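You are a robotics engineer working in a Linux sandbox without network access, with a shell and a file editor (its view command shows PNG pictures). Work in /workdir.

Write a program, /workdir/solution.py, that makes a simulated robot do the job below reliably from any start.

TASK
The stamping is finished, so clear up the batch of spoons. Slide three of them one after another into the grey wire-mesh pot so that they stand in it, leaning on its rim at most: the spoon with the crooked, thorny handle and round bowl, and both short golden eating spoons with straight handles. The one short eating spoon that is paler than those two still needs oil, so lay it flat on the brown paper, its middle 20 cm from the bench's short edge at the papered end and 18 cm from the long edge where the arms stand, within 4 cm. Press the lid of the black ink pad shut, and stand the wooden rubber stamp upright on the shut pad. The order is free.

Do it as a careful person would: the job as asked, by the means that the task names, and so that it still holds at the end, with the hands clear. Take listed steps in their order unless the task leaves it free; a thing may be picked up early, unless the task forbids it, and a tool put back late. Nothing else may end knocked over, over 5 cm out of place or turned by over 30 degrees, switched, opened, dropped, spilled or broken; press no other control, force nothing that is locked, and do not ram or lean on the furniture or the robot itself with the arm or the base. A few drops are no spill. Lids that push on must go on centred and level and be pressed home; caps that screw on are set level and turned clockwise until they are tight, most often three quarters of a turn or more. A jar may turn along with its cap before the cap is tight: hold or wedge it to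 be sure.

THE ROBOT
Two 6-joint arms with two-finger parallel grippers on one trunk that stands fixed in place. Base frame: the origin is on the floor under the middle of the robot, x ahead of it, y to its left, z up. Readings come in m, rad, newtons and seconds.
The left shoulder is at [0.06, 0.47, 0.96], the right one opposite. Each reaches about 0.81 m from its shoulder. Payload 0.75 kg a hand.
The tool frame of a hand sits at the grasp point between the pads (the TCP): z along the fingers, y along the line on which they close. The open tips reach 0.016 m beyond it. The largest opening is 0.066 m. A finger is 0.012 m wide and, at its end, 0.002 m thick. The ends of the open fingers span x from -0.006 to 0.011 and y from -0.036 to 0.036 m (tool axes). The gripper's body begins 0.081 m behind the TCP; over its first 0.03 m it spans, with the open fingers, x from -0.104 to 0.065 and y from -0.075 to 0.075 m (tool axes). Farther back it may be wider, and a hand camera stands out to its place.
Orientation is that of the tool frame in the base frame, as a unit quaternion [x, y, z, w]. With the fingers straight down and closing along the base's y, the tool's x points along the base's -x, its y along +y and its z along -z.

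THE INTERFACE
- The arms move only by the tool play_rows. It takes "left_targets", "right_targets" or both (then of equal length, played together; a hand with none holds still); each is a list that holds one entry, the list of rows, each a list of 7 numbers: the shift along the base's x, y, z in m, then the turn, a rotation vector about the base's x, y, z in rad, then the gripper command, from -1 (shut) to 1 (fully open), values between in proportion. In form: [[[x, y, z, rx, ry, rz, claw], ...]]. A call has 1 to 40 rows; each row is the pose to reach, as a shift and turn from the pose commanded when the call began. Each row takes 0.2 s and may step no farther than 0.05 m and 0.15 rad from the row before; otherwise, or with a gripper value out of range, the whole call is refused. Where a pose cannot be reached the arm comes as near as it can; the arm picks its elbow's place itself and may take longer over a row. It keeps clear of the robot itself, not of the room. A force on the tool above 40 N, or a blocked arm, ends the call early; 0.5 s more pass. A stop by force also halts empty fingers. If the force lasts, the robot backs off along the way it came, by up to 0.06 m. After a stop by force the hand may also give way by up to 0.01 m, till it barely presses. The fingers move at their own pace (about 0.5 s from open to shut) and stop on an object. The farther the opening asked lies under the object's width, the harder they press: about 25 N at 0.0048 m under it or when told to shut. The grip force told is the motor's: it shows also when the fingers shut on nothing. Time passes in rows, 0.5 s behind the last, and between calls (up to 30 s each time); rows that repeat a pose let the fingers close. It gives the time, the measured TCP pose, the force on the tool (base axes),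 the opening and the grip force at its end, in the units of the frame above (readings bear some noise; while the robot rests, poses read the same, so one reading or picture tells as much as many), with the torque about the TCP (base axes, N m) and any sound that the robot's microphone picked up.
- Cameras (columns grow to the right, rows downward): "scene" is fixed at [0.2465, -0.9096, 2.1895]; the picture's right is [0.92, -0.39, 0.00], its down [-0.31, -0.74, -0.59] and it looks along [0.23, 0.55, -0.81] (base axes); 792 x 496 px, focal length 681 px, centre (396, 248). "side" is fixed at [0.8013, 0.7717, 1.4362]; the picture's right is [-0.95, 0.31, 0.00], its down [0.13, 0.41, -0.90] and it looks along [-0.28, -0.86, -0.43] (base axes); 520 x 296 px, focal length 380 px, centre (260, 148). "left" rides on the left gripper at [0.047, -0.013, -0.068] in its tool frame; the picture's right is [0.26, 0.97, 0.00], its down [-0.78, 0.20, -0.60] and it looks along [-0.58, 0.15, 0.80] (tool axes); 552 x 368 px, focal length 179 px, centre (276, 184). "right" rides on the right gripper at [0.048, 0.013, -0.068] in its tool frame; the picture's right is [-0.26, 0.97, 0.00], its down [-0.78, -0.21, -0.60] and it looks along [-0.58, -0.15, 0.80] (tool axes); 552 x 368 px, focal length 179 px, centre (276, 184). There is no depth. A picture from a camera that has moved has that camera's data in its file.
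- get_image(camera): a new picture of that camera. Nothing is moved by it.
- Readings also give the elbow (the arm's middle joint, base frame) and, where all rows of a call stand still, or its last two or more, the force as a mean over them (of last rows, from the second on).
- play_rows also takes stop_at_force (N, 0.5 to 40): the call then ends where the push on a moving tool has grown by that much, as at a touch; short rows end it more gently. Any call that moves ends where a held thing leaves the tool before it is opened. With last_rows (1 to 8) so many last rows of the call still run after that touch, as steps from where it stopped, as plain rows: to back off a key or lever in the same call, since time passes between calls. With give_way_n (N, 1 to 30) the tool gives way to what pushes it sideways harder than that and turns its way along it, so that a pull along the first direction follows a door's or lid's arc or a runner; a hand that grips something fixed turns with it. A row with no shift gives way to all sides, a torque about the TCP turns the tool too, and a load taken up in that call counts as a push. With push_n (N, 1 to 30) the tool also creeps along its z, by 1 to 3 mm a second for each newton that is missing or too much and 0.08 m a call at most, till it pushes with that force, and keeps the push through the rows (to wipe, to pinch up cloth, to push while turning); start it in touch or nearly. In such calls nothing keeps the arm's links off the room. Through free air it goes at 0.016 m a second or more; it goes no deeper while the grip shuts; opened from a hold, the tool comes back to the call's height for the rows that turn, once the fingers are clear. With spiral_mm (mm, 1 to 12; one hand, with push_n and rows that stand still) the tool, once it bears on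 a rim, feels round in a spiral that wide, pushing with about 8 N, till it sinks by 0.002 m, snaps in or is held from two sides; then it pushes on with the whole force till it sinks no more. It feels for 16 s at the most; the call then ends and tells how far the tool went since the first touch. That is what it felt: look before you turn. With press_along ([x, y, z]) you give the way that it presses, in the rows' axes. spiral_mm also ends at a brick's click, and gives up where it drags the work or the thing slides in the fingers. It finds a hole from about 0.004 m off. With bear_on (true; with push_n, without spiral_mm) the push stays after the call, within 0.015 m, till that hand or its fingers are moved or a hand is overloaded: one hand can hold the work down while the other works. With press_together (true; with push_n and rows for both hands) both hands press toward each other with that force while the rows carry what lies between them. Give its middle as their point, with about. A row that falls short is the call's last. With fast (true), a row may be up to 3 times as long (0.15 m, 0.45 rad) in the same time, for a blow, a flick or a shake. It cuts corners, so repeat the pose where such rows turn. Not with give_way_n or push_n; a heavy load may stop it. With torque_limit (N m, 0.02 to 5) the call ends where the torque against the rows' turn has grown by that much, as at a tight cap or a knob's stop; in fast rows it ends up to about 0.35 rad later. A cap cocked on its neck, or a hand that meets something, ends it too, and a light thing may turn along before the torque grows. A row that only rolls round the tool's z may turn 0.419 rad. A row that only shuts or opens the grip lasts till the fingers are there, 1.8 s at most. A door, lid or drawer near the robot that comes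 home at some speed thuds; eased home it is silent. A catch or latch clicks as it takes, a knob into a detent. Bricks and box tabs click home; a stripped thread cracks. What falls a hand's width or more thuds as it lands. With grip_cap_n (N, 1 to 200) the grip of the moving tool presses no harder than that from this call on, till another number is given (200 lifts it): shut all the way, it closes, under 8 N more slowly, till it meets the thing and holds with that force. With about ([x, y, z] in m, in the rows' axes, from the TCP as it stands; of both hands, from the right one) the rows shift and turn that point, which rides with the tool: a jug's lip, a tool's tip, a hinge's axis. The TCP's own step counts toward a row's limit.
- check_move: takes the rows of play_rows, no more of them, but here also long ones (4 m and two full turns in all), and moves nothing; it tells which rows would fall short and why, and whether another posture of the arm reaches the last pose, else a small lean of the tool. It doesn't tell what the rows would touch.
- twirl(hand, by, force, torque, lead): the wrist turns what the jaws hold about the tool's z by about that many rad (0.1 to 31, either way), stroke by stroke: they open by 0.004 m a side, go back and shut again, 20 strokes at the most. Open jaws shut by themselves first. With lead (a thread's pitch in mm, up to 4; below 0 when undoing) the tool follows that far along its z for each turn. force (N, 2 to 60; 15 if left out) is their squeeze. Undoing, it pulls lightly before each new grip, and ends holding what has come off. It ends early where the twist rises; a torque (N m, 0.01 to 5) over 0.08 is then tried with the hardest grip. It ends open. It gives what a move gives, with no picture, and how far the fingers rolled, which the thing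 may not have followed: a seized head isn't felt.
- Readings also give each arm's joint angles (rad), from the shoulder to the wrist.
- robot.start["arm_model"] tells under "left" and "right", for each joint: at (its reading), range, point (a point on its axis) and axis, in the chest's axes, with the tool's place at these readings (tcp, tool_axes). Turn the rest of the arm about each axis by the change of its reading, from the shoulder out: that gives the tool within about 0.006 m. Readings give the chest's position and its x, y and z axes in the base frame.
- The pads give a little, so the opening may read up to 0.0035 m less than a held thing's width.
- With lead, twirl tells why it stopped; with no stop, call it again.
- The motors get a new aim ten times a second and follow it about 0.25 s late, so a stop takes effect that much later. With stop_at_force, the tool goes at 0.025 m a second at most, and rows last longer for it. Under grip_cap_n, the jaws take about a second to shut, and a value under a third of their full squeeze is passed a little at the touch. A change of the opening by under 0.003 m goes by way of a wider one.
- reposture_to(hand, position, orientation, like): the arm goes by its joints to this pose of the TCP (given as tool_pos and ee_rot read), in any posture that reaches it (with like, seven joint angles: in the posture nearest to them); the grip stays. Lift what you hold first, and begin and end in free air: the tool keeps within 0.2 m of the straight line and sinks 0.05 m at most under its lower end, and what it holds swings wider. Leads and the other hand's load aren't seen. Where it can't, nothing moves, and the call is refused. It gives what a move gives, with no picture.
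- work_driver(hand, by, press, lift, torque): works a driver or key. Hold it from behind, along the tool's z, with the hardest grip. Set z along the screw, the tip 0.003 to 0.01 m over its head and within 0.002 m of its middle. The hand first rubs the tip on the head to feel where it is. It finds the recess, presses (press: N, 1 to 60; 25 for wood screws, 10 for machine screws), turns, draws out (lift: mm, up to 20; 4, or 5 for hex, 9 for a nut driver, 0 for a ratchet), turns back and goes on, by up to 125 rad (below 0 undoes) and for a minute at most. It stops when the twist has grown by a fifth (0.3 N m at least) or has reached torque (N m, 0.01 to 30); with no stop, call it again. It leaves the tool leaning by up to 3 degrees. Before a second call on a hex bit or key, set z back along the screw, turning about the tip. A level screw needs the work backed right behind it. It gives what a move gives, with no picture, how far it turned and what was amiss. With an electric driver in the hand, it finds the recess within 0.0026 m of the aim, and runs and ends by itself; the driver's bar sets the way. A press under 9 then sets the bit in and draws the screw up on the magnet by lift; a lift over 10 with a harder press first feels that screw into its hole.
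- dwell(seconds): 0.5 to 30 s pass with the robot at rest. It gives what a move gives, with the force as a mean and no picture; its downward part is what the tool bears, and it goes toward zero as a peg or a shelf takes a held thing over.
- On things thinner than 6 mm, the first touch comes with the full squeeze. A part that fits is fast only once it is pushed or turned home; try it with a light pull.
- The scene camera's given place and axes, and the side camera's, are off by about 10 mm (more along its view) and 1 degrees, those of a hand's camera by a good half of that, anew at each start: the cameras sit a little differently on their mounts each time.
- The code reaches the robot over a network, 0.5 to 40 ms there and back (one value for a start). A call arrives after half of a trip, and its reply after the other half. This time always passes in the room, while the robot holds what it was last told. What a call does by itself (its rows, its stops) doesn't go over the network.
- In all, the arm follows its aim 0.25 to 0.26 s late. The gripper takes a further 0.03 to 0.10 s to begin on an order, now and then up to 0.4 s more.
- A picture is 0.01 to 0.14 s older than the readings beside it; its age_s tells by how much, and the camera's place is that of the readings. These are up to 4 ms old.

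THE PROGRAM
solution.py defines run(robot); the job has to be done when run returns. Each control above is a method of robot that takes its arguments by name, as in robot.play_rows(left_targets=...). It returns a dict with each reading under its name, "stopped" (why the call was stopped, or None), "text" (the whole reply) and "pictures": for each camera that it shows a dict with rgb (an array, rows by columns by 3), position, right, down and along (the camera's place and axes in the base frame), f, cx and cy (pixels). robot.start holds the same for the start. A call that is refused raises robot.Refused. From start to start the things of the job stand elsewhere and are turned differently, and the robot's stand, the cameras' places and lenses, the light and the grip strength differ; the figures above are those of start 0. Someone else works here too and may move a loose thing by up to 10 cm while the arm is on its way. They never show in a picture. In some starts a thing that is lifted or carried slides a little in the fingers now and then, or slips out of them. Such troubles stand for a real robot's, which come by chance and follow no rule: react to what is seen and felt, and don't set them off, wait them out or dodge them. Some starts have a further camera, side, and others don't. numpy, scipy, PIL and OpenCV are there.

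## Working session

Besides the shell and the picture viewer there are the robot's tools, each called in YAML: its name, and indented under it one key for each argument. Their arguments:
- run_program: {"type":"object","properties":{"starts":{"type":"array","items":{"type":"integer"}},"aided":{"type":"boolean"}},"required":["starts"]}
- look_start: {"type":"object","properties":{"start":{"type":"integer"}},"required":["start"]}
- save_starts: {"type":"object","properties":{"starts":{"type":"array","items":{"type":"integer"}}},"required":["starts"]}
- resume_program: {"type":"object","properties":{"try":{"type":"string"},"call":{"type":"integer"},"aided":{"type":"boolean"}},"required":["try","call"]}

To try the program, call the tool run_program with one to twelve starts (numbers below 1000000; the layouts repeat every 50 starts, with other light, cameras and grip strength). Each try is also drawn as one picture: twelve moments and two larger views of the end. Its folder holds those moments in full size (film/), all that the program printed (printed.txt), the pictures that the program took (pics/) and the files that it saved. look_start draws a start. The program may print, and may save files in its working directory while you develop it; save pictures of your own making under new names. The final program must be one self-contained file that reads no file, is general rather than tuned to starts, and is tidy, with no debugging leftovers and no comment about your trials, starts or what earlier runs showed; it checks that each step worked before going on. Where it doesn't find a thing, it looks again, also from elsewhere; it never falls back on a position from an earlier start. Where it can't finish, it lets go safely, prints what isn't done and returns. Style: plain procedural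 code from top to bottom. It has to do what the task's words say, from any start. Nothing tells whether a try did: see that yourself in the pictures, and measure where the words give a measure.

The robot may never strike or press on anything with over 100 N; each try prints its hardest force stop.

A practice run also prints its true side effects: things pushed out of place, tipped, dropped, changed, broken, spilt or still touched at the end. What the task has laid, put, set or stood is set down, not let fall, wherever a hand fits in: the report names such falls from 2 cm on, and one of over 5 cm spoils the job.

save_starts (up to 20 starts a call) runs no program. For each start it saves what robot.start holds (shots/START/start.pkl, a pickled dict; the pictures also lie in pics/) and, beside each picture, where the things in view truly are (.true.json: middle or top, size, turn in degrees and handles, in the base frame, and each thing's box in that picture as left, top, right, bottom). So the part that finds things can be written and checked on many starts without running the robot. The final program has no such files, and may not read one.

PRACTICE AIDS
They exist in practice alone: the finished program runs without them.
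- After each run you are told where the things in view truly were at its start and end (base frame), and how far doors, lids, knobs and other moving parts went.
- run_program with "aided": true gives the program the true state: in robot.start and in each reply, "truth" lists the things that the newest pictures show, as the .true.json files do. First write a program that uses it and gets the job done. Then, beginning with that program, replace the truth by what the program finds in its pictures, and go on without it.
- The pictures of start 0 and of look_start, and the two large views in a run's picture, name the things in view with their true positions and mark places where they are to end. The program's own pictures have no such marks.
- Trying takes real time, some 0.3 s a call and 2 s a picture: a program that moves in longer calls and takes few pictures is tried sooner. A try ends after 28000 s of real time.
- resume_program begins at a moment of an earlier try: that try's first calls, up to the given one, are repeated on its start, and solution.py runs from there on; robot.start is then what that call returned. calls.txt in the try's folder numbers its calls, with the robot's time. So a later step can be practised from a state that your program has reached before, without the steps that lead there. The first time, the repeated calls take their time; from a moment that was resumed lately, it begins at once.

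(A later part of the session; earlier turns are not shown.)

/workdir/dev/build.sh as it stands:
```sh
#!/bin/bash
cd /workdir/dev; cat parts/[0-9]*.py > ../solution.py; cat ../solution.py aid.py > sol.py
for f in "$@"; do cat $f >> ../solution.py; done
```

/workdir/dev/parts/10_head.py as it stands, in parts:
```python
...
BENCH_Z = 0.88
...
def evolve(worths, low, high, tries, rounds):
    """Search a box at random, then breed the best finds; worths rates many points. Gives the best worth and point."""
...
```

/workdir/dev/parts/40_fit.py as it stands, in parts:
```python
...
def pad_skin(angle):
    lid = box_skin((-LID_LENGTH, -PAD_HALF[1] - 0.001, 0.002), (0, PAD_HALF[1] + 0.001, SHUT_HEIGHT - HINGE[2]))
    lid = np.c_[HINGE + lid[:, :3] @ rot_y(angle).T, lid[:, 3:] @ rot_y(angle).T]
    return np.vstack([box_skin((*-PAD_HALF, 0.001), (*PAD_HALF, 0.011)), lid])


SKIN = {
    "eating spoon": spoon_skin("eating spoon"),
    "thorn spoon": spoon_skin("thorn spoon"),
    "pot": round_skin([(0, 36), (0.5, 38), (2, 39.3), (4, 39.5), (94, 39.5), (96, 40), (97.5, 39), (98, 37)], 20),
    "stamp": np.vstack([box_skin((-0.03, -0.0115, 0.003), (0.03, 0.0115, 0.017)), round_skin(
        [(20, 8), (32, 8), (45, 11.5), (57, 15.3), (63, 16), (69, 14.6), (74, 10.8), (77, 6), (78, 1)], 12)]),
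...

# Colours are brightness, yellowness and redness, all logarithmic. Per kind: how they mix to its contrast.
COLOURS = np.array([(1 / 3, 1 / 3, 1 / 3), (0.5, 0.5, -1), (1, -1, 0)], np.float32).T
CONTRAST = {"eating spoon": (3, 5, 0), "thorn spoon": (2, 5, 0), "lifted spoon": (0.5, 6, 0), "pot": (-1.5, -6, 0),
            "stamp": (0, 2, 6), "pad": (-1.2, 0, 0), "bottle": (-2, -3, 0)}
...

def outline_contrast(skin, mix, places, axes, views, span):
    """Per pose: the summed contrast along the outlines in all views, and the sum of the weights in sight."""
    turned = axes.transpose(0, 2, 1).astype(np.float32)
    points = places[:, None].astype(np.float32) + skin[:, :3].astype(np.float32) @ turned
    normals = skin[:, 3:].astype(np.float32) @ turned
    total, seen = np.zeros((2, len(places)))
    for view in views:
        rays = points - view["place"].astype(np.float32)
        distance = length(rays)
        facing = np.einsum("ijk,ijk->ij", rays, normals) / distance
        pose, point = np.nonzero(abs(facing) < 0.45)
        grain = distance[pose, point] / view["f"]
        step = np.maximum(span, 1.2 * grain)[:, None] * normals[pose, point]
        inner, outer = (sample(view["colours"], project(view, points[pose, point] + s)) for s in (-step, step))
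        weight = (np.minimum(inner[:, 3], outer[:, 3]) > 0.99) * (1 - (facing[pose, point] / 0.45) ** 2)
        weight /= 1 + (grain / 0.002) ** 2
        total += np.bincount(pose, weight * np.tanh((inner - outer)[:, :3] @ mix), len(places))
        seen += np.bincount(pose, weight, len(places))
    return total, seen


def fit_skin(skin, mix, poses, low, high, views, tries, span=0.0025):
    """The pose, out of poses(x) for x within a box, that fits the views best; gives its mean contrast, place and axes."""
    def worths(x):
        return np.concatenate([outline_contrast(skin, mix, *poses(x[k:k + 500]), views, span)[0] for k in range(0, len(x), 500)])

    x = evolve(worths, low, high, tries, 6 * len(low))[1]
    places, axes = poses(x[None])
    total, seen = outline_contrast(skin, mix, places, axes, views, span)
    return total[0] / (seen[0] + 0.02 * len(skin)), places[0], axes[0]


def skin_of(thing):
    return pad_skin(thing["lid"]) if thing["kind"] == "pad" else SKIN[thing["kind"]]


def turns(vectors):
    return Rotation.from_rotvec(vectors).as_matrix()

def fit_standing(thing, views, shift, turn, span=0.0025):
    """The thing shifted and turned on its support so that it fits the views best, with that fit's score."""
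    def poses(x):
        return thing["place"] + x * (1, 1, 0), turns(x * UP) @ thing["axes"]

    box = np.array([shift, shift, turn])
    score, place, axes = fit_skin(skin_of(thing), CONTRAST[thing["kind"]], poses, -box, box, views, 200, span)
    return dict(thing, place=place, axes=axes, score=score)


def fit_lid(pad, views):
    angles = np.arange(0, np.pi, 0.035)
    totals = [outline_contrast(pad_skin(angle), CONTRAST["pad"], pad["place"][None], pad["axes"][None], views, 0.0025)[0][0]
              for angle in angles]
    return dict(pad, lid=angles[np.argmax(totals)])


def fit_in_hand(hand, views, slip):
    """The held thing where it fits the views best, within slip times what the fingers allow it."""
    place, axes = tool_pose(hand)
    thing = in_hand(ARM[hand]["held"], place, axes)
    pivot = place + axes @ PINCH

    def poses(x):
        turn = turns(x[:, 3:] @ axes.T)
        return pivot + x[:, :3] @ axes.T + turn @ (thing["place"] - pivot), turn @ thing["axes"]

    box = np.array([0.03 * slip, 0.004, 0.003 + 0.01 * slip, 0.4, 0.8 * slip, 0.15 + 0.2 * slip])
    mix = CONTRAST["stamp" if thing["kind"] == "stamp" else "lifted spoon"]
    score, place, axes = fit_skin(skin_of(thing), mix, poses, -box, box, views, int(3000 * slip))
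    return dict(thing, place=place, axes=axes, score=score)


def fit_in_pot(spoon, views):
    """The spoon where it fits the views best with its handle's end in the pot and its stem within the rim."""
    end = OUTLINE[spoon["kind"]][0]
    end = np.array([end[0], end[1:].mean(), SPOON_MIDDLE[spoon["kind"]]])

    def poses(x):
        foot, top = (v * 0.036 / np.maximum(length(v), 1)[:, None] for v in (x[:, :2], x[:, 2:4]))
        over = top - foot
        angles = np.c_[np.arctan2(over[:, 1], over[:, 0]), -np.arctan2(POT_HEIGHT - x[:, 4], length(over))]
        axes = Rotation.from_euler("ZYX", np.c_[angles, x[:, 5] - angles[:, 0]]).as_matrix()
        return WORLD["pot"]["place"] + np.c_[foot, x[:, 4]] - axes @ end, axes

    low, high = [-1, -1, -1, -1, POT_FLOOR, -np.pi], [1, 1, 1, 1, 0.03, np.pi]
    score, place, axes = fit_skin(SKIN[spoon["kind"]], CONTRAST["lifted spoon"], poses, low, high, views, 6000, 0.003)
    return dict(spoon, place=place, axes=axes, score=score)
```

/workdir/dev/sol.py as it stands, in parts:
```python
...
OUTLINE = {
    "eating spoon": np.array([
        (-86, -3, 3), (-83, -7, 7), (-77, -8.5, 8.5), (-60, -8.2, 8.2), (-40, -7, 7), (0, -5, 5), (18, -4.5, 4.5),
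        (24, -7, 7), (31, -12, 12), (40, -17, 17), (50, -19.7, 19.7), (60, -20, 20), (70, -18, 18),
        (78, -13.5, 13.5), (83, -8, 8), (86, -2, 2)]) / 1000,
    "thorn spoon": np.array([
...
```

```bash
cd /workdir/dev; cat parts/50_plan.py
```

```text
# ---------------------------------------------------------------- planning

UNFIT = -1.0                    # the worth of a pose that cannot be reached
SPOON_GAP = 0.042               # the opening with which a spoon is approached
HOVER = 0.07


def merit(room, enough=0.02):
    """Room to spare counts in full up to about enough, and hardly beyond."""
    return enough * np.tanh(room / enough) if room > 0 else 2 * room


def room_along(hand, poses, gap, obstacles):
    """The least room of the arm over tool poses that it passes in one go; UNFIT if it cannot."""
    path = []
    for place, axes in poses:
        path.append(inverse(hand, place, axes))
        if path[-1] is None or abs(path[-1] - path[0]).max() > 1.2:
            return UNFIT
    balls = np.array([arm_spheres(hand, q, gap) for q in path])
    body = balls[:, 2 * len(FINGER):].reshape(-1, 4)
    return min(room_between(balls.reshape(-1, 4), obstacles), 0.4 * height_of(body))


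def raised(pose, height):
    return pose[0] + height * UP, pose[1]


# Where a spoon can be held: x and y in its frame and the direction of its handle there.
NECK = {"eating spoon": (0.02, 0.0, 0.0), "thorn spoon": (0.02, 0.005, -0.2)}
LETTING_GAP = {"eating spoon": 0.033, "thorn spoon": 0.026}


def spoon_grasp(spoon, flip, pitch, lean):
    """A tool pose at the spoon's neck with the fingertips just off the bench; pitch points them toward the handle's end."""
    x, y, direction = NECK[spoon["kind"]]
    along = spoon["axes"] @ heading(direction)
    axes = rot_z(np.arctan2(along[1], along[0])) @ rot_x(lean) @ rot_y(np.pi + pitch) @ rot_z(np.pi * (flip > 0))
    place = carried(spoon, (x, y, SPOON_MIDDLE[spoon["kind"]])) - axes @ (0.0035, 0, 0.009)
    tips = place + np.array(list(itertools.product((-0.001, 0.0085), (-0.006, 0.006), [TIP]))) @ axes.T
    return place + (spoon["place"][2] + 0.003 + 0.008 * abs(np.sin(lean)) - tips[:, 2].min()) * UP, axes


def grasp_worth(hand, grasp, gap, obstacles):
    return merit(room_along(hand, [raised(grasp, h) for h in (0, 0.03, HOVER)], gap, obstacles))


def spoon_in_pot(kind, azimuth, lean, spin, out, aside, lift=0.0):
    """The pose of a spoon that leans toward the azimuth; its handle's end is out and aside from the pot's middle."""
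    axes = rot_z(azimuth) @ rot_y(lean - np.pi / 2) @ rot_x(spin)
    foot = WORLD["pot"]["place"] + rot_z(azimuth) @ (out, aside, POT_FLOOR + lift)
    end = OUTLINE[kind][0]
    return foot - axes @ (end[0], end[1:].mean(), SPOON_MIDDLE[kind]), axes


def lean_on_rim(out, aside):
    return np.arctan2(np.sqrt(max((POT_RADIUS - 0.005) ** 2 - aside ** 2, 0)) - out, POT_HEIGHT - POT_FLOOR)


def way_into_pot(held, azimuth, lean, spin, out, aside, lift):
    """Tool poses from above the pot down to where the spoon is let go."""
    way = []
    for share in (1.0, 0.75, 0.5, 0.25, 0.0):
        foot = np.array([out, aside]) * (1 - 0.6 * share)
        height = lift + share * (POT_HEIGHT + 0.015 - lift)
        way.append(tool_for(held, *spoon_in_pot(held["thing"]["kind"], azimuth, lean, spin, *foot, height)))
    return way


def backed_off(pose):
    return pose[0] - 0.045 * pose[1][:, 2] + 0.015 * UP, pose[1]


POT_CHOICES = [-np.pi, 0.13, -1.1, -0.028, -0.016, 0.003], [np.pi, 0.6, 1.1, 0.018, 0.016, 0.014]


def pot_worth(hand, held, choice, obstacles):
    """Besides room, this favours a spoon set down near the wall and leaning away, so that the next can follow."""
    azimuth, lean, spin, out, _, lift = choice
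    way = way_into_pot(held, *choice)
    room = room_along(hand, way[::2] + [backed_off(way[-1])], LETTING_GAP[held["thing"]["kind"]], obstacles)
    if room == UNFIT:
        return UNFIT
    spoon = np.array([spheres_of(in_hand(held, *pose)) for pose in way])
    entering = room_between(spoon[:3].reshape(-1, 4), obstacles)
    inside = room_between(spoon[3:].reshape(-1, 4), obstacles)
    return (1.5 * merit(room, 0.012) + merit(entering) + merit(inside, 0.006) + 0.35 * out - 0.4 * lift
            + 0.005 * np.cos(azimuth) - 0.003 * spin ** 2 + 0.02 * min(lean, 0.2))


def spoon_laid(held, spot, yaw, dx, dy):
    """The tool pose that lays the held spoon flat near a spot."""
    return tool_for(held, on_bench(spot + (dx, dy), 0.001), rot_z(yaw))


def lay_choices(leeway):
    return [-np.pi, -leeway, -leeway], [np.pi, leeway, leeway]


def lay_worth(spot):
    def worth(hand, held, choice, obstacles):
        pose = spoon_laid(held, spot, *choice)
        free = room_between(spheres_of(in_hand(held, *pose)), np.vstack([obstacles, STATE["clutter"]]))
        return grasp_worth(hand, pose, SPOON_GAP, obstacles) + 1.5 * merit(free) - 0.4 * length(choice[1:])
    return worth


MOST_LEAN = {"eating spoon": 0.1, "thorn spoon": 0.3}      # leaning farther, the upper finger slides off the neck


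def plan_spoon(spoon, end_worth, end_choices):
    """The hand and grasp that suit both picking a spoon up and what is then done with it."""
    obstacles = thing_spheres(spoon)
    plans = []
    for hand in HANDS:
        def worth(x):
            grasp = spoon_grasp(spoon, *x[:3])
            first = grasp_worth(hand, grasp, SPOON_GAP, obstacles)
            if first < -0.02:
                return 2 * UNFIT + first
            return 1.5 * first - 0.06 * x[2] ** 2 - 0.01 * x[1] ** 2 + end_worth(hand, hold_of(spoon, *grasp), x[3:], obstacles)

        lean = MOST_LEAN[spoon["kind"]]
        value, x = best_of(worth, [-1, -0.5, -lean] + end_choices[0], [1, 0.75, lean] + end_choices[1], 1200)
        plans.append((value, hand, x))
    return max(plans, key=lambda plan: plan[0])


def way_of_lid(pad, across, azimuth, tilt, roll):
    """Tool poses that bring the shut fingertips down behind the lid and then along its arc onto the pad."""
    axes = tool_axes(azimuth, tilt, roll)
    points = [lid_point(pad["lid"], 0.056, across, 0.026)]
    points += [lid_point(angle, 0.056, across, 0.003 + 0.003 * np.sin(angle)) for angle in np.linspace(pad["lid"], 0, 8)]
    way = [(carried(pad, point) - axes @ (0.0035, 0, TIP), axes) for point in points]
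    return [raised(way[0], 0.06)] + way


def plan_lid(pad):
    everything, others = thing_spheres(), thing_spheres(pad)
    plans = []
    for hand in HANDS:
        def worth(x):
            way = way_of_lid(pad, *x)
            behind = room_along(hand, [way[0], raised(way[1], 0.02), way[1]], 0, everything)
            if behind == UNFIT:
                return 2 * UNFIT
            return merit(behind) + merit(room_along(hand, way[1::2], 0, others)) - 0.02 * x[2] ** 2 - 3 * x[0] ** 2

        value, x = best_of(worth, [-0.04, -np.pi, 0, -np.pi], [0.04, np.pi, 0.7, np.pi], 600)
        plans.append((value, hand, x))
    return max(plans, key=lambda plan: plan[0])


def stamp_grasp(stamp, azimuth, tilt, roll):
    axes = tool_axes(azimuth, tilt, roll)
    return carried(stamp, (0, 0, STAMP_BALL)) - axes @ (0.003, 0, 0.003), axes


def stamp_on_pad(held, yaw):
    return tool_for(held, carried(WORLD["pad"], (0, 0, SHUT_HEIGHT)), rot_z(yaw))


def plan_stamp(stamp):
    obstacles = thing_spheres(stamp)
    plans = []
    for hand in HANDS:
        def worth(x):
            grasp = stamp_grasp(stamp, *x[:3])
            closing = grasp[1][:, 1]
            return (grasp_worth(hand, grasp, OPEN_GAP, obstacles) - 0.02 * x[1] ** 2 - 0.05 * closing[2] ** 2
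                    - 0.004 * (closing @ stamp["axes"][:, 0]) ** 2
                    + grasp_worth(hand, stamp_on_pad(hold_of(stamp, *grasp), x[3]), OPEN_GAP, obstacles))

        value, x = best_of(worth, [-np.pi, 0, -np.pi, -np.pi], [np.pi, 0.7, np.pi, np.pi], 600)
        plans.append((value, hand, x))
    return max(plans, key=lambda plan: plan[0])


SIGHT = np.array([-np.sin(0.25), 0.0, np.cos(0.25)])     # the line of sight, in tool axes, that is clearest of the fingers


def viewpoint(hand, target, steep, distance, busy=()):
    """Joint angles from which the hand sees the target from about this elevation and distance, clear of busy spheres."""
    others = np.vstack([hand_spheres(other_hand(hand)), *busy]) + (0, 0, 0, 0.02)
    obstacles = np.vstack([thing_spheres(), others])
    blocking = others[length(others[:, :3] - target) > 0.1]

    def pose(x):
        axes = tool_axes(*x[:3])
        return target - x[3] * axes @ SIGHT - axes @ ARM[hand]["mount"][0], axes

    def worth(x):
        place, axes = pose(x)
        q = inverse(hand, place, axes)
        if q is None:
            return UNFIT
        sight = axes @ SIGHT
        line = spheres(target - np.linspace(0.05, x[3], 12)[:, None] * sight, 0.02)
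        return (3 * merit(travel_room(hand, q, OPEN_GAP, obstacles)) + 0.5 * merit(room_between(line, blocking))
                - 0.1 * abs(x[3] - distance) - 0.05 * (np.arcsin(-sight[2]) - steep) ** 2
                - 0.002 * abs(q - joints(hand)).max())

    value, x = best_of(worth, [-np.pi, 0, -np.pi, distance], [np.pi, 1.3, np.pi, 0.7], 480)
    return inverse(hand, *pose(x)) if value > -0.02 else None
```

```bash
cd /workdir/dev; cat parts/60_steps.py aid.py devlog.py aided1.py
```

```text
# ---------------------------------------------------------------- the steps of the job

def rest(*hands):
    for hand in hands:
        if abs(joints(hand) - REST).max() > 0.1:
            travel(hand, REST, None if ARM[hand]["held"] else OPEN_GAP)


def worthwhile(plan, what):
    if plan[0] < -0.01:
        raise Trouble("no way was found to " + what)
    return plan[1:]


def approach(hand, thing, pose_for, gap):
    """Hover over the pose that the thing calls for, look at it again and give that pose anew."""
    rest(other_hand(hand))
    travel(hand, inverse(hand, *raised(pose_for(thing), HOVER), 0.0), gap)
    before = pose_for(thing)
    refind(thing, [look(hand)])
    pose = pose_for(thing)
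    if length(pose[0] - before[0]) > 0.015 or length(turn_between(before[1], pose[1])) > 0.2:
        raise Trouble("the %s is no longer where it was" % thing["name"])
    return pose


def check_hold(hand):
    if finger_gap(hand) < 0.003:
        name = ARM[hand]["held"]["thing"]["name"]
        ARM[hand]["held"] = None
        raise Trouble("the %s is not in the %s hand" % (name, hand))


def pick_up(hand, thing, grasp_for, gap):
    grasp = approach(hand, thing, grasp_for, gap)
    lower(hand, *grasp)
    set_gap(hand, 0)
    ARM[hand]["held"] = hold_of(thing, *tool_pose(hand))
    check_hold(hand)
    glide(hand, *raised(grasp, 0.045))
    check_hold(hand)


def let_go(hand, gap):
    held = ARM[hand]["held"]
    held["thing"].update(in_hand(held, *tool_pose(hand)))
    ARM[hand]["held"] = None
    set_gap(hand, gap)


def shut_lid():
    pad = WORLD["pad"]
    hand, choice = worthwhile(plan_lid(pad), "get behind the lid")
    approach(hand, pad, lambda _: raised(way_of_lid(pad, *choice)[0], -HOVER), OPEN_GAP / 2)
    way = way_of_lid(pad, *choice)
    ARM[hand]["grip"] = -1.0
    glide(hand, *way[0])
    glide(hand, *way[1])
    follow(hand, [q for a, b in zip(way[1:], way[2:]) for q in line_path(hand, a, b, 0.007) or []], touching=True)
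    glide(hand, *raised(way[-1], -0.005), 0.003, touching=True)
    stands_over = (tool_pose(hand)[0] - way[-1][0])[2]
    glide(hand, *raised(way[-1], HOVER))
    set_gap(hand, OPEN_GAP)
    pad["lid"] = 0.0
    refind(pad, [look(hand)])
    if pad["lid"] > 0.1 or stands_over > 0.012:
        raise Trouble("the lid has not shut")


def slide_into_pot(hand):
    """Bring the held spoon over the pot, have the other hand check both, and lower it in."""
    held, pot = ARM[hand]["held"], WORLD["pot"]
    spoon, watcher = held["thing"], other_hand(hand)
    choice = None
    for _ in range(5):
        obstacles = thing_spheres()
        if choice is None:
            value, choice = best_of(lambda x: pot_worth(hand, held, x, obstacles), *POT_CHOICES, 900)
            worthwhile((value, choice), "get the %s into the pot" % spoon["name"])
        way = way_into_pot(held, *choice)
        travel(hand, inverse(hand, *raised(way[0], 0.01), 0.0))
        glide(hand, *way[0])
        check_hold(hand)
        busy = [gripper_spheres(*pose, OPEN_GAP) for pose in way + [backed_off(way[-1])]]
        travel(watcher, viewpoint(watcher, pot["place"] + 0.11 * UP, 0.6, 0.28, busy), OPEN_GAP)
        views = [look(watcher), look(hand), look("scene")]
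        refind(pot, views)
        refind_held(hand, views)
        before, way = way, way_into_pot(held, *choice)
        if length(way[0][0] - before[0][0]) < 0.012 and length(turn_between(way[0][1], before[0][1])) < 0.1:
            break
        choice = None
        rest(watcher)
    else:
        raise Trouble("the %s could not be lined up with the pot" % spoon["name"])

    glide(hand, *way[0])
    for pose in way[1:]:
        glide(hand, *pose, 0.01, touching=True)
        if (tool_pose(hand)[0] - pose[0])[2] > 0.014:
            break
    above_floor = (tool_pose(hand)[0] - way[-1][0])[2]
    if above_floor > 0.035:
        glide(hand, *way[0])
        raise Trouble("the %s caught on something in the pot" % spoon["name"])
    let_go(hand, LETTING_GAP[spoon["kind"]])
    azimuth, _, spin, out, aside, _ = choice
    spoon["place"], spoon["axes"] = spoon_in_pot(spoon["kind"], azimuth, lean_on_rim(out, aside), spin, out, aside)
    glide(hand, *backed_off(tool_pose(hand)))
    views = [look(watcher)]
    rest(watcher)
    travel(hand, viewpoint(hand, pot["place"] + 0.05 * UP, np.pi / 2, 0.25), OPEN_GAP)
    views += [look(hand), look("scene")]
    refind(pot, views)
    refind_in_pot(spoon, views)


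def pot_spoon(spoon):
    hand, choice = worthwhile(plan_spoon(spoon, pot_worth, POT_CHOICES), "take the %s to the pot" % spoon["name"])
    pick_up(hand, spoon, lambda _: spoon_grasp(spoon, *choice[:3]), SPOON_GAP)
    slide_into_pot(hand)


def lay_down(hand, spot, leeway):
    held, obstacles, worth = ARM[hand]["held"], thing_spheres(), lay_worth(spot)
    value, choice = best_of(lambda x: worth(hand, held, x, obstacles), *lay_choices(leeway), 480)
    worthwhile((value, choice), "lay the %s down" % held["thing"]["name"])
    pose = spoon_laid(held, spot, *choice)
    travel(hand, inverse(hand, *raised(pose, 0.045), 0.0))
    check_hold(hand)
    look(hand)
    lower(hand, *pose)
    let_go(hand, SPOON_GAP)
    glide(hand, *raised(pose, HOVER))
    held["thing"]["place"][2] = BENCH_Z
    refind(held["thing"], [look(hand)])


def lay_pale_spoon():
    spoon, spot = WORLD["pale spoon"], STATE["oiling spot"]
    hand, choice = worthwhile(plan_spoon(spoon, lay_worth(spot), lay_choices(0.015)), "move the pale spoon")
    pick_up(hand, spoon, lambda _: spoon_grasp(spoon, *choice[:3]), SPOON_GAP)
    lay_down(hand, spot, 0.015)


def stand_stamp():
    stamp, pad = WORLD["stamp"], WORLD["pad"]
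    hand, choice = worthwhile(plan_stamp(stamp), "move the stamp")
    pick_up(hand, stamp, lambda _: stamp_grasp(stamp, *choice[:3]), OPEN_GAP)
    held = ARM[hand]["held"]
    travel(hand, inverse(hand, *raised(stamp_on_pad(held, choice[3]), 0.04), 0.0))
    check_hold(hand)
    views = [look(hand)]
    refind_held(hand, views)
    refind(pad, views)
    pose = stamp_on_pad(held, choice[3])
    lower(hand, *raised(pose, 0.005))
    glide(hand, *raised(pose, -0.002), 0.004, touching=True)
    let_go(hand, OPEN_GAP)
    glide(hand, *raised(pose, HOVER))
    views = [look(hand)]
    refind(pad, views)
    refind(stamp, views)




# ---- dev only: the world from the truth
def truth_axes(t):
    return rot_z(np.radians(t.get("yaw") or 0))


def world_from_truth(T):
    W = {}
    n = 0
    for t in T:
        name = t["name"]
        if "centre" not in t: continue
        c = np.array(t["centre"], float)
        if "spoon" in name:
            kind = "thorn spoon" if "thorn" in name else "eating spoon"
            key = "thorn spoon" if "thorn" in name else "pale spoon" if "sanded" in name else "golden spoon %d" % (n := n + 1)
            W[key] = {"kind": kind, "place": on_bench(c), "axes": truth_axes(t), "true": t}
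        if name == "brush pot": W["pot"] = {"kind": "pot", "place": on_bench(c), "axes": np.eye(3)}
        if name == "rubber stamp": W["stamp"] = {"kind": "stamp", "place": np.r_[c[:2], t["foot_top_z"][0]], "axes": truth_axes(t)}
        if name == "oil pump": W["bottle"] = {"kind": "bottle", "place": on_bench(c), "axes": np.eye(3)}
        if name == "ink pad":
            W["pad"] = {"kind": "pad", "place": on_bench(c), "axes": rot_z(np.radians(t["yaw"] + 90)), "lid": 1.75}
    for t in T:
        if t["name"] == "ink pad lid" and "pad" in W:
            W["pad"]["lid"] = np.radians(t["now"])
            if (np.array(t["pivot"]) - W["pad"]["place"]) @ W["pad"]["axes"][:, 0] < 0: W["pad"]["axes"] = W["pad"]["axes"] @ rot_z(np.pi)
    for k in W: W[k]['name'] = k
    return W


# ---- dev: physics test with truth
import pickle, copy, traceback, time
LOG = []
_print = print
def print(*a):
    with open("out.txt", "a") as f: _print(*a, file=f)
TRUTH = {}
_take = take


def take(camera, tag=""):
    r = STATE["robot"].get_image(camera=camera)
    v = make_view(camera, r["pictures"][camera])
    T = r.get("truth")
    LOG.append({"view": v, "tag": tag, "truth": T, "time": STATE["readings"]["time_s"], "offset": ARM[camera]["offset"].copy() if camera in HANDS else None,
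                "joints": {h: read_joints(h) for h in HANDS}, "gaps": {h: finger_gap(h) for h in HANDS},
                "offsets": {h: ARM[h]["offset"].copy() for h in HANDS}, "world": copy.deepcopy(WORLD), "held": {h: copy.deepcopy(ARM[h]["held"]) for h in HANDS},
                "stack": [f.name for f in traceback.extract_stack()][-6:-1]})
    return v


def show(tag, names):
    for t in LOG[-1]["truth"]:
        if any(n in t["name"] for n in names) and "centre" in t:
            print("   ", tag, t["name"], t["centre"], t.get("yaw"), t.get("tilt"), t.get("foot_top_z"), t.get("now", ""))


def err(hand, pose):
    p, a = tool_pose(hand)
    return np.round((p - pose[0]) * 1000, 1), np.degrees(turn_between(pose[1], a)).round(1)



MOVES = []
_follow = follow


def follow(hand, path, touching=False):
    q0, told0, slack0 = read_joints(hand), ARM[hand]["told"].copy(), ARM[hand]["slack"].copy()
    _follow(hand, path, touching)
    MOVES.append(dict(hand=hand, q0=q0, told0=told0, slack0=slack0, path=np.array(path) - ARM[hand]["offset"], q=read_joints(hand), told=ARM[hand]["told"].copy(), slack=ARM[hand]["slack"].copy(), touching=touching))


def dump():
    pickle.dump((LOG, ARM, {k: v for k, v in STATE.items() if k not in ("robot", "readings")}), open("log.pkl", "wb"))
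    pickle.dump(MOVES, open("moves.pkl", "wb"))


def begin(robot):
    STATE["robot"], STATE["readings"] = robot, robot.start
    set_up_arms(robot.start)
    first_survey()
    T = {}
    for l in LOG:
        for t in l["truth"]: T[t["name"], tuple(t.get("centre", t.get("top")))] = t
    WORLD.update(world_from_truth(list(T.values())))
    STATE['clutter'] = np.zeros((0, 4))
    STATE['oiling spot'] = np.array([t for t in T.values() if t['name'].startswith('paper')][0]['top'][:2]) + (-0.26, -0.04)

NAMES = {"thorn spoon": "round thorn spoon", "pale spoon": "sanded eating spoon", "golden spoon 1": "finished eating spoon", "golden spoon 2": "finished eating spoon", "pot": "brush pot", "pad": "ink pad", "stamp": "rubber stamp"}


def true_of(thing, n):
    c = [t for l in LOG[-n:] for t in l["truth"] if t["name"] == NAMES[thing["name"]] and "centre" in t]
    mid = carried(thing, (0, 0, 0.007 if "spoon" in thing["name"] else 0.039))
    return min(c, key=lambda t: length(t["centre"] - mid), default=None), mid


def refind(thing, views):
    t, mid = true_of(thing, len(views))
    if t is None: print("  unseen", thing["name"]); return
    W = world_from_truth([t] + [u for l in LOG[-len(views):] for u in l["truth"] if u["name"] == "ink pad lid"])
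    new = list(W.values())[0]
    d = new["place"] - thing["place"]
    if length(d[:2]) > 0.004 or t.get("tilt"): print("  t=%.0f moved" % LOG[-1]["time"], thing["name"], (d * 1000).round(), "yaw", t["yaw"], "tilt", t["tilt"], LOG[-1]["stack"])
    if thing["name"] == "pot":
        for s in WORLD.values():
            if "spoon" in s["name"] and s["axes"][2, 0] > 0.5: s["place"] = s["place"] + d
    thing.update({k: new[k] for k in ("place", "axes", "lid") if k in new})


def refind_held(hand, views):
    now = in_hand(ARM[hand]["held"], *tool_pose(hand))
    t, mid = true_of(now, len(views))
    if t: print("  held", now["name"], hand, "off", ((t["centre"] - mid) * 1000).round(), "tilt", t["tilt"], "believed", np.degrees(np.arccos(now["axes"][2, 2])).round(), "gap", finger_gap(hand))


def refind_in_pot(spoon, views):
    t, mid = true_of(spoon, len(views))
    pot, _ = true_of(WORLD["pot"], len(views))
    if t: print("  potted", spoon["name"], "off", ((t["centre"] - mid) * 1000).round(), "rel", ((t["centre"] - WORLD["pot"]["place"]) * 1000).round(), "tilt", t["tilt"], "pot yaw", pot and pot["yaw"])


def retruth():
    rest(*HANDS)
    n = len(LOG)
    for hand in HANDS:
        travel(hand, SURVEY[hand][1], OPEN_GAP); look(hand); rest(hand)
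    views = [look("scene")] * 3
    for thing in WORLD.values():
        if thing["name"] in NAMES and not thing.get("done"): refind(thing, views)


def run(robot):
    try:
        begin(robot)
        gs = sorted(["golden spoon 1", "golden spoon 2"], key=lambda k: length(WORLD[k]["place"] - WORLD["pot"]["place"]))
        steps = [("pad", shut_lid)] + [(k, lambda k=k: pot_spoon(WORLD[k])) for k in gs + ["thorn spoon"]] + [("pale spoon", lay_pale_spoon), ("stamp", stand_stamp)]
        for key, step in steps:
            for attempt in range(3):
                try:
                    step(); WORLD[key]["done"] = "spoon" in key
                    break
                except Trouble as e:
                    STATE["tries"] += 1
                    print("TROUBLE t=%.0f" % STATE["readings"]["time_s"], key, e)
                    look("scene"); show("then", [NAMES[key]])
                    for hand in HANDS:
                        if ARM[hand]["held"] and finger_gap(hand) < 0.003: ARM[hand]["held"] = None
                        if ARM[hand]["held"]: raise
                    retruth()
        rest(*HANDS)
        for hand in HANDS:
            for q in SURVEY[hand][[1, 2]]: travel(hand, q, OPEN_GAP); look(hand)
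            rest(hand)
        look("scene")
    except Trouble as e:
        print("GAVE UP", e)
    finally:
        dump()
```

```bash
cd /workdir/dev; cat data.py t_find.py t_ref.py util.py show.py t_order.py; ls ../runs; ls ../shots | head -60 | tr '\n' ' '; df -h /workdir /tmp
```

```text
from show import *
import sol as S, glob
def use(run):
    LOG,ARM,STATE=logof(run); S.ARM.update(ARM); S.STATE.pop('mosaic',0); S.STATE.update(STATE); return LOG
def placed(l,reg=True):
    v=l['view']; c=v['camera']; v['arms']={h:(l['joints'][h],l['gaps'][h]) for h in S.HANDS}
    for h in S.HANDS: S.ARM[h]['offset']=l['offsets'][h] if abs(l['offsets'][h]).max()>0 else S.ARM[h]['usual offset']
    if c=='scene': return S.with_colours(S.place_view(v,S.STATE['scene fix']))
    S.ARM[c]['offset']=l['offset'] if abs(l['offset']).max()>0 else S.ARM[c]['usual offset']
    return S.with_colours(S.register(v) if reg else S.place_view(v,S.ARM[c]['offset']))
def runs(pat): return sorted(os.path.basename(os.path.dirname(f)) for f in glob.glob(f'/workdir/runs/{pat}/log.pkl'))
def survey(run):
    f=f'/tmp/sv_{run}.pkl'; LOG=use(run)
    if not os.path.exists(f): pickle.dump([placed(l) for l in LOG[:9]],open(f,'wb'))
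    T={}
    for l in LOG[:9]:
        for t in l['truth']: T[t['name'],tuple(t.get('centre',t.get('top')))]=t
    return pickle.load(open(f,'rb')),list(T.values())
from data import *
import time,sys
for run in runs(sys.argv[1]):
    V,T=survey(run); W=S.world_from_truth(T); t0=time.time()
    M=S.mosaic(V); c=S.find_corner(M); sp=S.STATE['oiling spot']
    print(run,'corner err',((c+(.18,.2)-sp)*1000).round())
    ok=(S.GRID[...,0]>c[0])&(S.GRID[...,1]>c[1]-.02)&(S.GRID[...,0]<.76)&(S.GRID[...,1]<.58)
    for kind,n in (('eating spoon',8),('thorn spoon',4),('pot',3),('stamp',3),('pad',3)):
        out=[]
        for f in S.candidates(kind,M,ok,n):
            if kind=='pad': f=max((S.fit_standing(dict(f,lid=1.75,axes=f['axes']@S.rot_z(a)),V,.03,.3,.004) for a in(0,np.pi)),key=lambda t:t['score'])
            g=S.fit_standing(f,V,.012,.1)
            w=min((w for w in W.values() if w['kind']==kind),key=lambda w:S.length(w['place']-g['place'])); e=(g['place']-w['place'])[:2]*1000
            a=np.degrees(S.turn_between(w['axes'],g['axes'])[2])
            out.append('%.2f/%.2f'%(f['score'],g['score'])+('[%.0f %.0f %.0f]'%(*e,a) if S.length(e)<20 else ''))
        print('  ',kind[:5],' '.join(out))
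    print('   %.0fs'%(time.time()-t0))
from data import *
import time,sys
NAMES = {"thorn spoon": "round thorn spoon", "pale spoon": "sanded eating spoon", "golden spoon 1": "finished eating spoon", "golden spoon 2": "finished eating spoon", "pot": "brush pot", "pad": "ink pad", "stamp": "rubber stamp"}
CEN={'eating spoon':.006,'thorn spoon':.009,'stamp':.039,'pot':.049,'pad':.007}
def cmp(f,ls):
    mid=S.carried(f,(0,0,CEN[f['kind']])); c=[t for l in ls for t in l['truth'] if t['name']==NAMES[f['name']] and 'centre' in t]
    if not c: return '%.2f unseen'%f['score']
    t=min(c,key=lambda t:S.length(t['centre']-mid))
    return '%s %.2f[%.0f %.0f %.0f'%(f['name'][:4],f['score'],*((mid-t['centre'])*1000))+(' t%.0f/%d]'%(np.degrees(np.arccos(f['axes'][2,2])),t['tilt']) if t['tilt'] or f['axes'][2,2]<.999 else ']')
def setup(l):
    S.WORLD.clear(); S.WORLD.update(l['world']); S.STATE['readings']={}
    for h in S.HANDS:
        q=np.zeros(7); q[S.JOINTS]=l['joints'][h]; S.STATE['readings'][h+'_joint angles']=q; S.STATE['readings'][h+'_finger_gap']=l['gaps'][h]
        S.ARM[h]['held']=l['held'][h]
def draw(v,things,R=.13):
    im=cv2.resize(v['rgb'],None,fx=3,fy=3,interpolation=cv2.INTER_CUBIC); im[cv2.resize(v['colours'][...,3],None,fx=3,fy=3)<.5]//=2
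    for k,f in enumerate(things):
        sk=S.skin_of(f); P=S.carried(f,sk[:,:3]); N=sk[:,3:]@f['axes'].T; r=P-v['place']; m=abs((r*N).sum(1)/S.length(r))<.35
        for p in S.project(v,P[m])*3: cv2.circle(im,(int(p[0]),int(p[1])),2,[(255,0,0),(0,255,0),(0,0,255),(255,0,255)][k%4],-1)
    c=S.carried(things[0],(0,0,CEN[things[0]['kind']])); p=S.project(v,c)*3; n=int(3*v['f']*R/max(.1,(c-v['place'])@v['axes'][:,2]))
    return cv2.resize(cv2.getRectSubPix(im,(2*n,2*n),(float(p[0]),float(p[1]))),(300,300),interpolation=cv2.INTER_AREA)
if __name__=='__main__':
  ims=[]
  for run in runs(sys.argv[1]):
    LOG=use(run); i=9; out=[]; potted=[]; cur=None
    while i<len(LOG):
        l=LOG[i]; fn=l['stack'][-2]; j=i+1
        while j<len(LOG) and LOG[j]['stack']==l['stack'] and fn=='slide_into_pot' and any(LOG[j]['held'].values())==any(l['held'].values()): j+=1
        ls=LOG[i:j]; i=j
        if fn in('run','retruth'): continue
        V=[placed(x) for x in ls]; setup(ls[-1]); W=S.WORLD; h=[h for h in S.HANDS if S.ARM[h]['held']]; t0=time.time()
        if fn=='approach':
            p=S.tool_pose(l['view']['camera'])[0]; w=W['pad'] if 'shut_lid' in l['stack'] else W['stamp'] if 'stand_stamp' in l['stack'] else min((w for w in W.values() if 'spoon' in w['kind']),key=lambda w:S.length(w['place']-p)); out.append('hover '+cmp(S.fit_standing(w,V,.02,.25),ls))
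        if fn=='shut_lid' or fn=='stand_stamp': f=S.fit_lid(S.fit_standing(W['pad'],V,.02,.25),V); out.append(cmp(f,ls)+' lid %.2f'%f['lid'])
        if fn=='slide_into_pot': f=S.fit_standing(W['pot'],V,.02,0); out.append(cmp(f,ls)); W['pot']=f
        if h and fn!='lay_down':
            a,b=S.fit_in_hand(h[0],V,.2),S.fit_in_hand(h[0],V,1); out.append('HELD '+cmp(a,ls)+cmp(b,ls)[4:]); cur=a['name']
            if 'H' in sys.argv[2]: ims+=[draw(v,[a,b]) for v in V]
        if not h and fn=='stand_stamp': out.append('stood '+cmp(S.fit_standing(W['stamp'],V,.02,.4),ls))
        if not h and fn=='lay_down': out.append('laid '+cmp(S.fit_standing(W['pale spoon'],V,.03,.4),ls))
        if not h and fn=='slide_into_pot':
            potted.insert(0,cur); fs=[]; U=V
            for k in potted:
                f=S.fit_in_pot(W[k],U); fs.append(f); U=[S.blot_out(v,S.spheres_of(f)) for v in U]; out.append('POT '+cmp(f,ls))
            if 'P' in sys.argv[2] and len(fs)>1: ims+=[draw(v,fs) for v in V]
    print(run,' | '.join(out),flush=True)
  if ims: sheet(ims[:30],6,sys.argv[3])
import json,pickle,os
import numpy as np, cv2
from PIL import Image
np.set_printoptions(precision=4,suppress=True,linewidth=160)
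def load(i):
    return pickle.load(open(f'/workdir/shots/{i}/start.pkl','rb'))
def truth(i):
    T={}
    for cam in ['scene','left','right','side']:
        f=f'/workdir/shots/{i}/pics/000_{cam}.true.json'
        if not os.path.exists(f): continue
        for th in json.load(open(f))['things']:
            T[(th['name'],tuple(th.get('centre',th.get('top'))))]=th
    return list(T.values())
def proj(p,P):
    d=np.asarray(P,float)-p['position']
    z=d@p['along']
    return np.stack([p['cx']+p['f']*(d@p['right'])/z,p['cy']+p['f']*(d@p['down'])/z],-1)
def rect(p,z=0.88,x0=0.22,x1=0.82,y0=-0.45,y1=0.55,res=0.001):
    xs=np.arange(x1,x0,-res); ys=np.arange(y1,y0,-res)
    X,Y=np.meshgrid(xs,ys,indexing='ij')
    uv=proj(p,np.stack([X,Y,X*0+z],-1)).astype(np.float32)
    return cv2.remap(p['rgb'],uv[...,0]-0.5,uv[...,1]-0.5,cv2.INTER_CUBIC)
def save(a,f): Image.fromarray(np.ascontiguousarray(a)).save(f)
def sheet(ims,cols,f,labels=None):
    h=max(a.shape[0] for a in ims); w=max(a.shape[1] for a in ims)
    rows=(len(ims)+cols-1)//cols
    S=np.zeros((rows*h,cols*w,3),np.uint8)
    for k,a in enumerate(ims):
        if a.ndim==2: a=np.dstack([a]*3)
        a=np.ascontiguousarray(a.astype(np.uint8)).copy()
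        if labels is not None:
            cv2.putText(a,str(labels[k]),(4,16),0,0.55,(0,0,0),3); cv2.putText(a,str(labels[k]),(4,16),0,0.55,(255,255,0),1)
        S[k//cols*h:k//cols*h+a.shape[0],k%cols*w:k%cols*w+a.shape[1]]=a
    save(S,f)
from util import *
import sys
def logof(run): return pickle.load(open(f'/workdir/runs/{run}/log.pkl','rb'))
if __name__=='__main__':
    LOG,ARM,STATE=logof(sys.argv[1])
    if len(sys.argv)==2:
        for i,l in enumerate(LOG): print(i,'%.0f'%l['time'],l['view']['camera'],l['stack'][-2],[h for h in l['held'] if l['held'][h]],end=' | ')
    else:
        I=list(map(int,sys.argv[2:])); sheet([LOG[i]['view']['rgb'] for i in I],2,'/tmp/a.png',I)
from util import *
import sol as S, time, sys
order=sys.argv[1]
for s in map(int,sys.argv[2:]):
    st=load(s); S.STATE['readings']=st; S.set_up_arms(st); S.STATE['clutter']=np.zeros((0,4))
    W=S.WORLD; W.clear(); W.update(S.world_from_truth(truth(s)))
    if len(W)<7+('bottle' in W): print(s,'missing',list(W)); continue
    spot=np.array([t for t in truth(s) if t['name'].startswith('paper')][0]['top'][:2])+(-.26,-.04)
    gs=sorted(['golden spoon 1','golden spoon 2'],key=lambda k:S.length(W[k]['place']-W['pot']['place']))
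    out=[]
    for c in order:
        if c=='L': v,h,x=S.plan_lid(W['pad']); W['pad']['lid']=0; out.append('L%s %.0f'%(h[0],v*1000))
        if c=='S': v,h,x=S.plan_stamp(W['stamp']); W['stamp']['place']=S.carried(W['pad'],(0,0,.017)); out.append('S%s %.0f'%(h[0],v*1000))
        if c=='P':
            sp=W['pale spoon']; v,h,x=S.plan_spoon(sp,S.lay_worth(spot),S.lay_choices(.015)); g=S.spoon_grasp(sp,*x[:3]); ob=S.thing_spheres(sp); held=S.hold_of(sp,*g); p=S.spoon_laid(held,spot,*x[3:])
            sp.update(S.in_hand(held,*p)); out.append('P%s %.0f[%.0f %.0f %.0f]'%(h[0],v*1000,1000*S.room_along(h,[g],.042,ob),1000*S.room_along(h,[p],.042,ob),1000*S.room_between(S.spheres_of(sp),ob)))
        if c in '12T':
            sp=W['thorn spoon' if c=='T' else gs[int(c)-1]]
            v,h,x=S.plan_spoon(sp,S.pot_worth,S.POT_CHOICES)
            g=S.spoon_grasp(sp,*x[:3]); ob=S.thing_spheres(sp); held=S.hold_of(sp,*g); way=S.way_into_pot(held,*x[3:])
            B=np.array([S.spheres_of(S.in_hand(held,*p)) for p in way])
            out.append('%s%s %.0f[%.0f %.0f %.0f %.0f]'%(c,h[0],v*1000,*(1000*np.array([S.room_along(h,[g],S.SPOON_GAP,ob),S.room_along(h,way,S.LETTING_GAP[sp['kind']],ob),S.room_between(B[:3].reshape(-1,4),ob),S.room_between(B[3:].reshape(-1,4),ob)]))))
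            o=-np.sqrt(.031**2-x[7]**2) if c=='T' else -.015
            sp['place'],sp['axes']=S.spoon_in_pot(sp['kind'],x[3],S.lean_on_rim(o,x[7]),x[5],o,x[7])
    print(s,' '.join(out),flush=True)
004_start0
005_start0
005_start13
005_start3
005_start8
006_start13
007_start13
008_start0
009_start0
010_start0
011_start0
012_start2
012_start3
012_start6
012_start9
013_start1
013_start10
013_start11
013_start4
013_start5
013_start7
0 1 10 11 12 13 14 15 16 17 18 19 2 20 21 22 23 24 25 26 27 28 29 3 30 31 32 33 34 35 36 37 38 39 4 40 41 42 43 44 45 46 47 48 49 5 6 7 8 9 Filesystem      Size  Used Avail Use% Mounted on
/dev/vda        252G  3.0G   79G   4% /
/dev/vda        252G  3.0G   79G   4% /
```

View /workdir/start0/pics/000_scene.png

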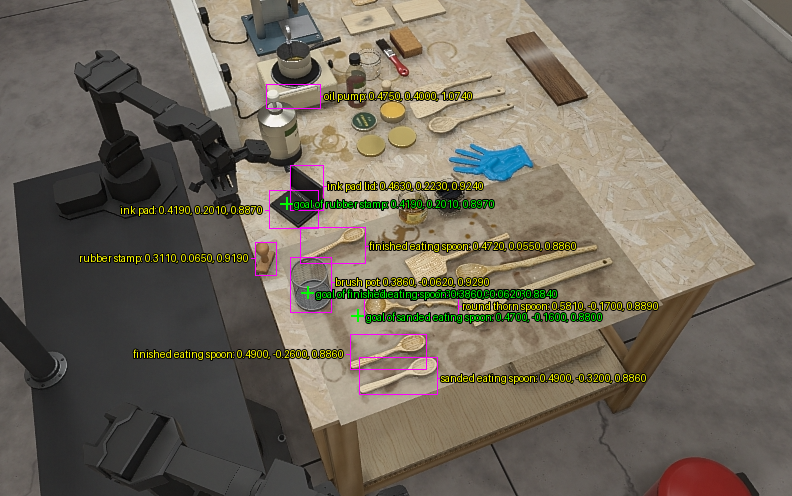

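```bash
cd /workdir/dev; cat > /tmp/e.py <<'EOF'
import re
f='parts/40_fit.py'; s=open(f).read()
s=s.replace('''def outline_contrast(skin, mix, places, axes, views, span):
    """Per pose: the summed contrast along the outlines in all views, and the sum of the weights in sight."""
''','''def outline_contrast(thing, places, axes, views, span):
    """Per pose: the summed contrast along the outlines in all views, and the sum of the weights in sight."""
    skin, slender = skin_of(thing), thing["kind"] in OUTLINE
    mix = CONTRAST["lifted spoon" if slender and places[0, 2] > BENCH_Z + 0.03 else thing["kind"]]
''')
s=s.replace('''        weight /= 1 + (grain / 0.002) ** 2
''','''        weight /= 1 + (grain / 0.002) ** 2
        if slender:
            weight *= 1 - ((rays[pose, point] * turned[pose, 0]).sum(1) / distance[pose, point]) ** 2
''')
s=s.replace('''def fit_skin(skin, mix, poses, low, high, views, tries, span=0.0025):
    """The pose, out of poses(x) for x within a box, that fits the views best; gives its mean contrast, place and axes."""
    def worths(x):
        return np.concatenate([outline_contrast(skin, mix, *poses(x[k:k + 500]), views, span)[0] for k in range(0, len(x), 500)])

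    x = evolve(worths, low, high, tries, 6 * len(low))[1]
    places, axes = poses(x[None])
    total, seen = outline_contrast(skin, mix, places, axes, views, span)
    return total[0] / (seen[0] + 0.02 * len(skin)), places[0], axes[0]


def skin_of(thing):
    return pad_skin(thing["lid"]) if thing["kind"] == "pad" else SKIN[thing["kind"]]
''','''def fit_skin(thing, poses, low, high, views, tries, span=0.0025):
    """The thing in that pose, out of poses(x) for x within a box, that fits best; its score is the mean contrast."""
    def worths(x):
        return np.concatenate([outline_contrast(thing, *poses(x[k:k + 500]), views, span)[0] for k in range(0, len(x), 500)])

    places, axes = poses(evolve(worths, low, high, tries, 2 * len(low) ** 2)[1][None])
    total, seen = outline_contrast(thing, places, axes, views, span)
    return dict(thing, place=places[0], axes=axes[0], score=total[0] / (seen[0] + 0.02 * len(skin_of(thing))))
''')
s=s.replace('''# Colours are brightness''','''
def skin_of(thing):
    return pad_skin(thing["lid"]) if thing["kind"] == "pad" else SKIN[thing["kind"]]


# Colours are brightness''')
s=s.replace('''    score, place, axes = fit_skin(skin_of(thing), CONTRAST[thing["kind"]], poses, -box, box, views, 200, span)
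    return dict(thing, place=place, axes=axes, score=score)
''','''    return fit_skin(thing, poses, -box, box, views, 200, span)
''')
s=s.replace('''outline_contrast(pad_skin(angle), CONTRAST["pad"], pad["place"][None]''','''outline_contrast(dict(pad, lid=angle), pad["place"][None]''')
s=s.replace('''    mix = CONTRAST["stamp" if thing["kind"] == "stamp" else "lifted spoon"]
    score, place, axes = fit_skin(skin_of(thing), mix, poses, -box, box, views, int(3000 * slip))
    return dict(thing, place=place, axes=axes, score=score)
''','''    return fit_skin(thing, poses, -box, box, views, int(3000 * slip))
''')
s=s.replace('''    score, place, axes = fit_skin(SKIN[spoon["kind"]], CONTRAST["lifted spoon"], poses, low, high, views, 6000, 0.003)
    return dict(spoon, place=place, axes=axes, score=score)
''','''    return fit_skin(spoon, poses, low, high, views, 6000, 0.003)
''')
open(f,'w').write(s)
EOF
python3 - < /tmp/e.py; ./build.sh; export OMP_NUM_THREADS=1 OPENBLAS_NUM_THREADS=1; time python3 t_ref.py '013_start[57]' P /tmp/b.png | tr '|' '\n' | grep -E 'POT|HELD' | tr '\n' '|'
```

```text
 HELD gold 0.66[-1 4 1 t84/81] 0.65[-2 5 -2 t84/81] | POT gold 0.69[-0 5 1 t56/56] | HELD gold 0.58[1 3 2 t83/81] 0.65[-1 2 1 t81/81] | POT gold 0.57[-1 5 0 t114/63] | POT gold 0.66[0 3 2 t56/56] | HELD thor 0.78[-0 6 0 t82/82] 0.78[-0 5 0 t82/82] | POT thor 0.41[-4 17 -2 t98/85] | POT gold 0.33[-1 -16 25 t85/56] | POT gold 0.43[2 2 10 t84/63] | HELD stam 0.51[-1 5 -2 t2/3] 0.45[18 -0 -9 t22/3] | HELD gold 0.49[4 3 5 t65/66] 0.65[1 2 1 t69/66] | POT gold 0.59[-0 2 3 t55/56] | HELD gold 0.64[-1 3 2 t84/82] 0.63[-1 2 2 t84/82] | POT gold 0.53[1 4 -1 t55/55] | POT gold 0.66[-1 6 3 t110/67] | HELD thor 0.65[-1 1 -3 t82/80] 0.64[-1 1 -4 t81/80] | POT thor 0.53[1 13 1 t84/69] | POT gold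 0.41[-1 5 2 t56/66] | POT gold 0.47[-3 -13 -1 t114/56] | HELD stam 0.55[-7 5 -4 t7/8] 0.60[-6 3 -10 t10/8] |
real	1m7.187s
user	1m4.736s
sys	0m0.724s
```

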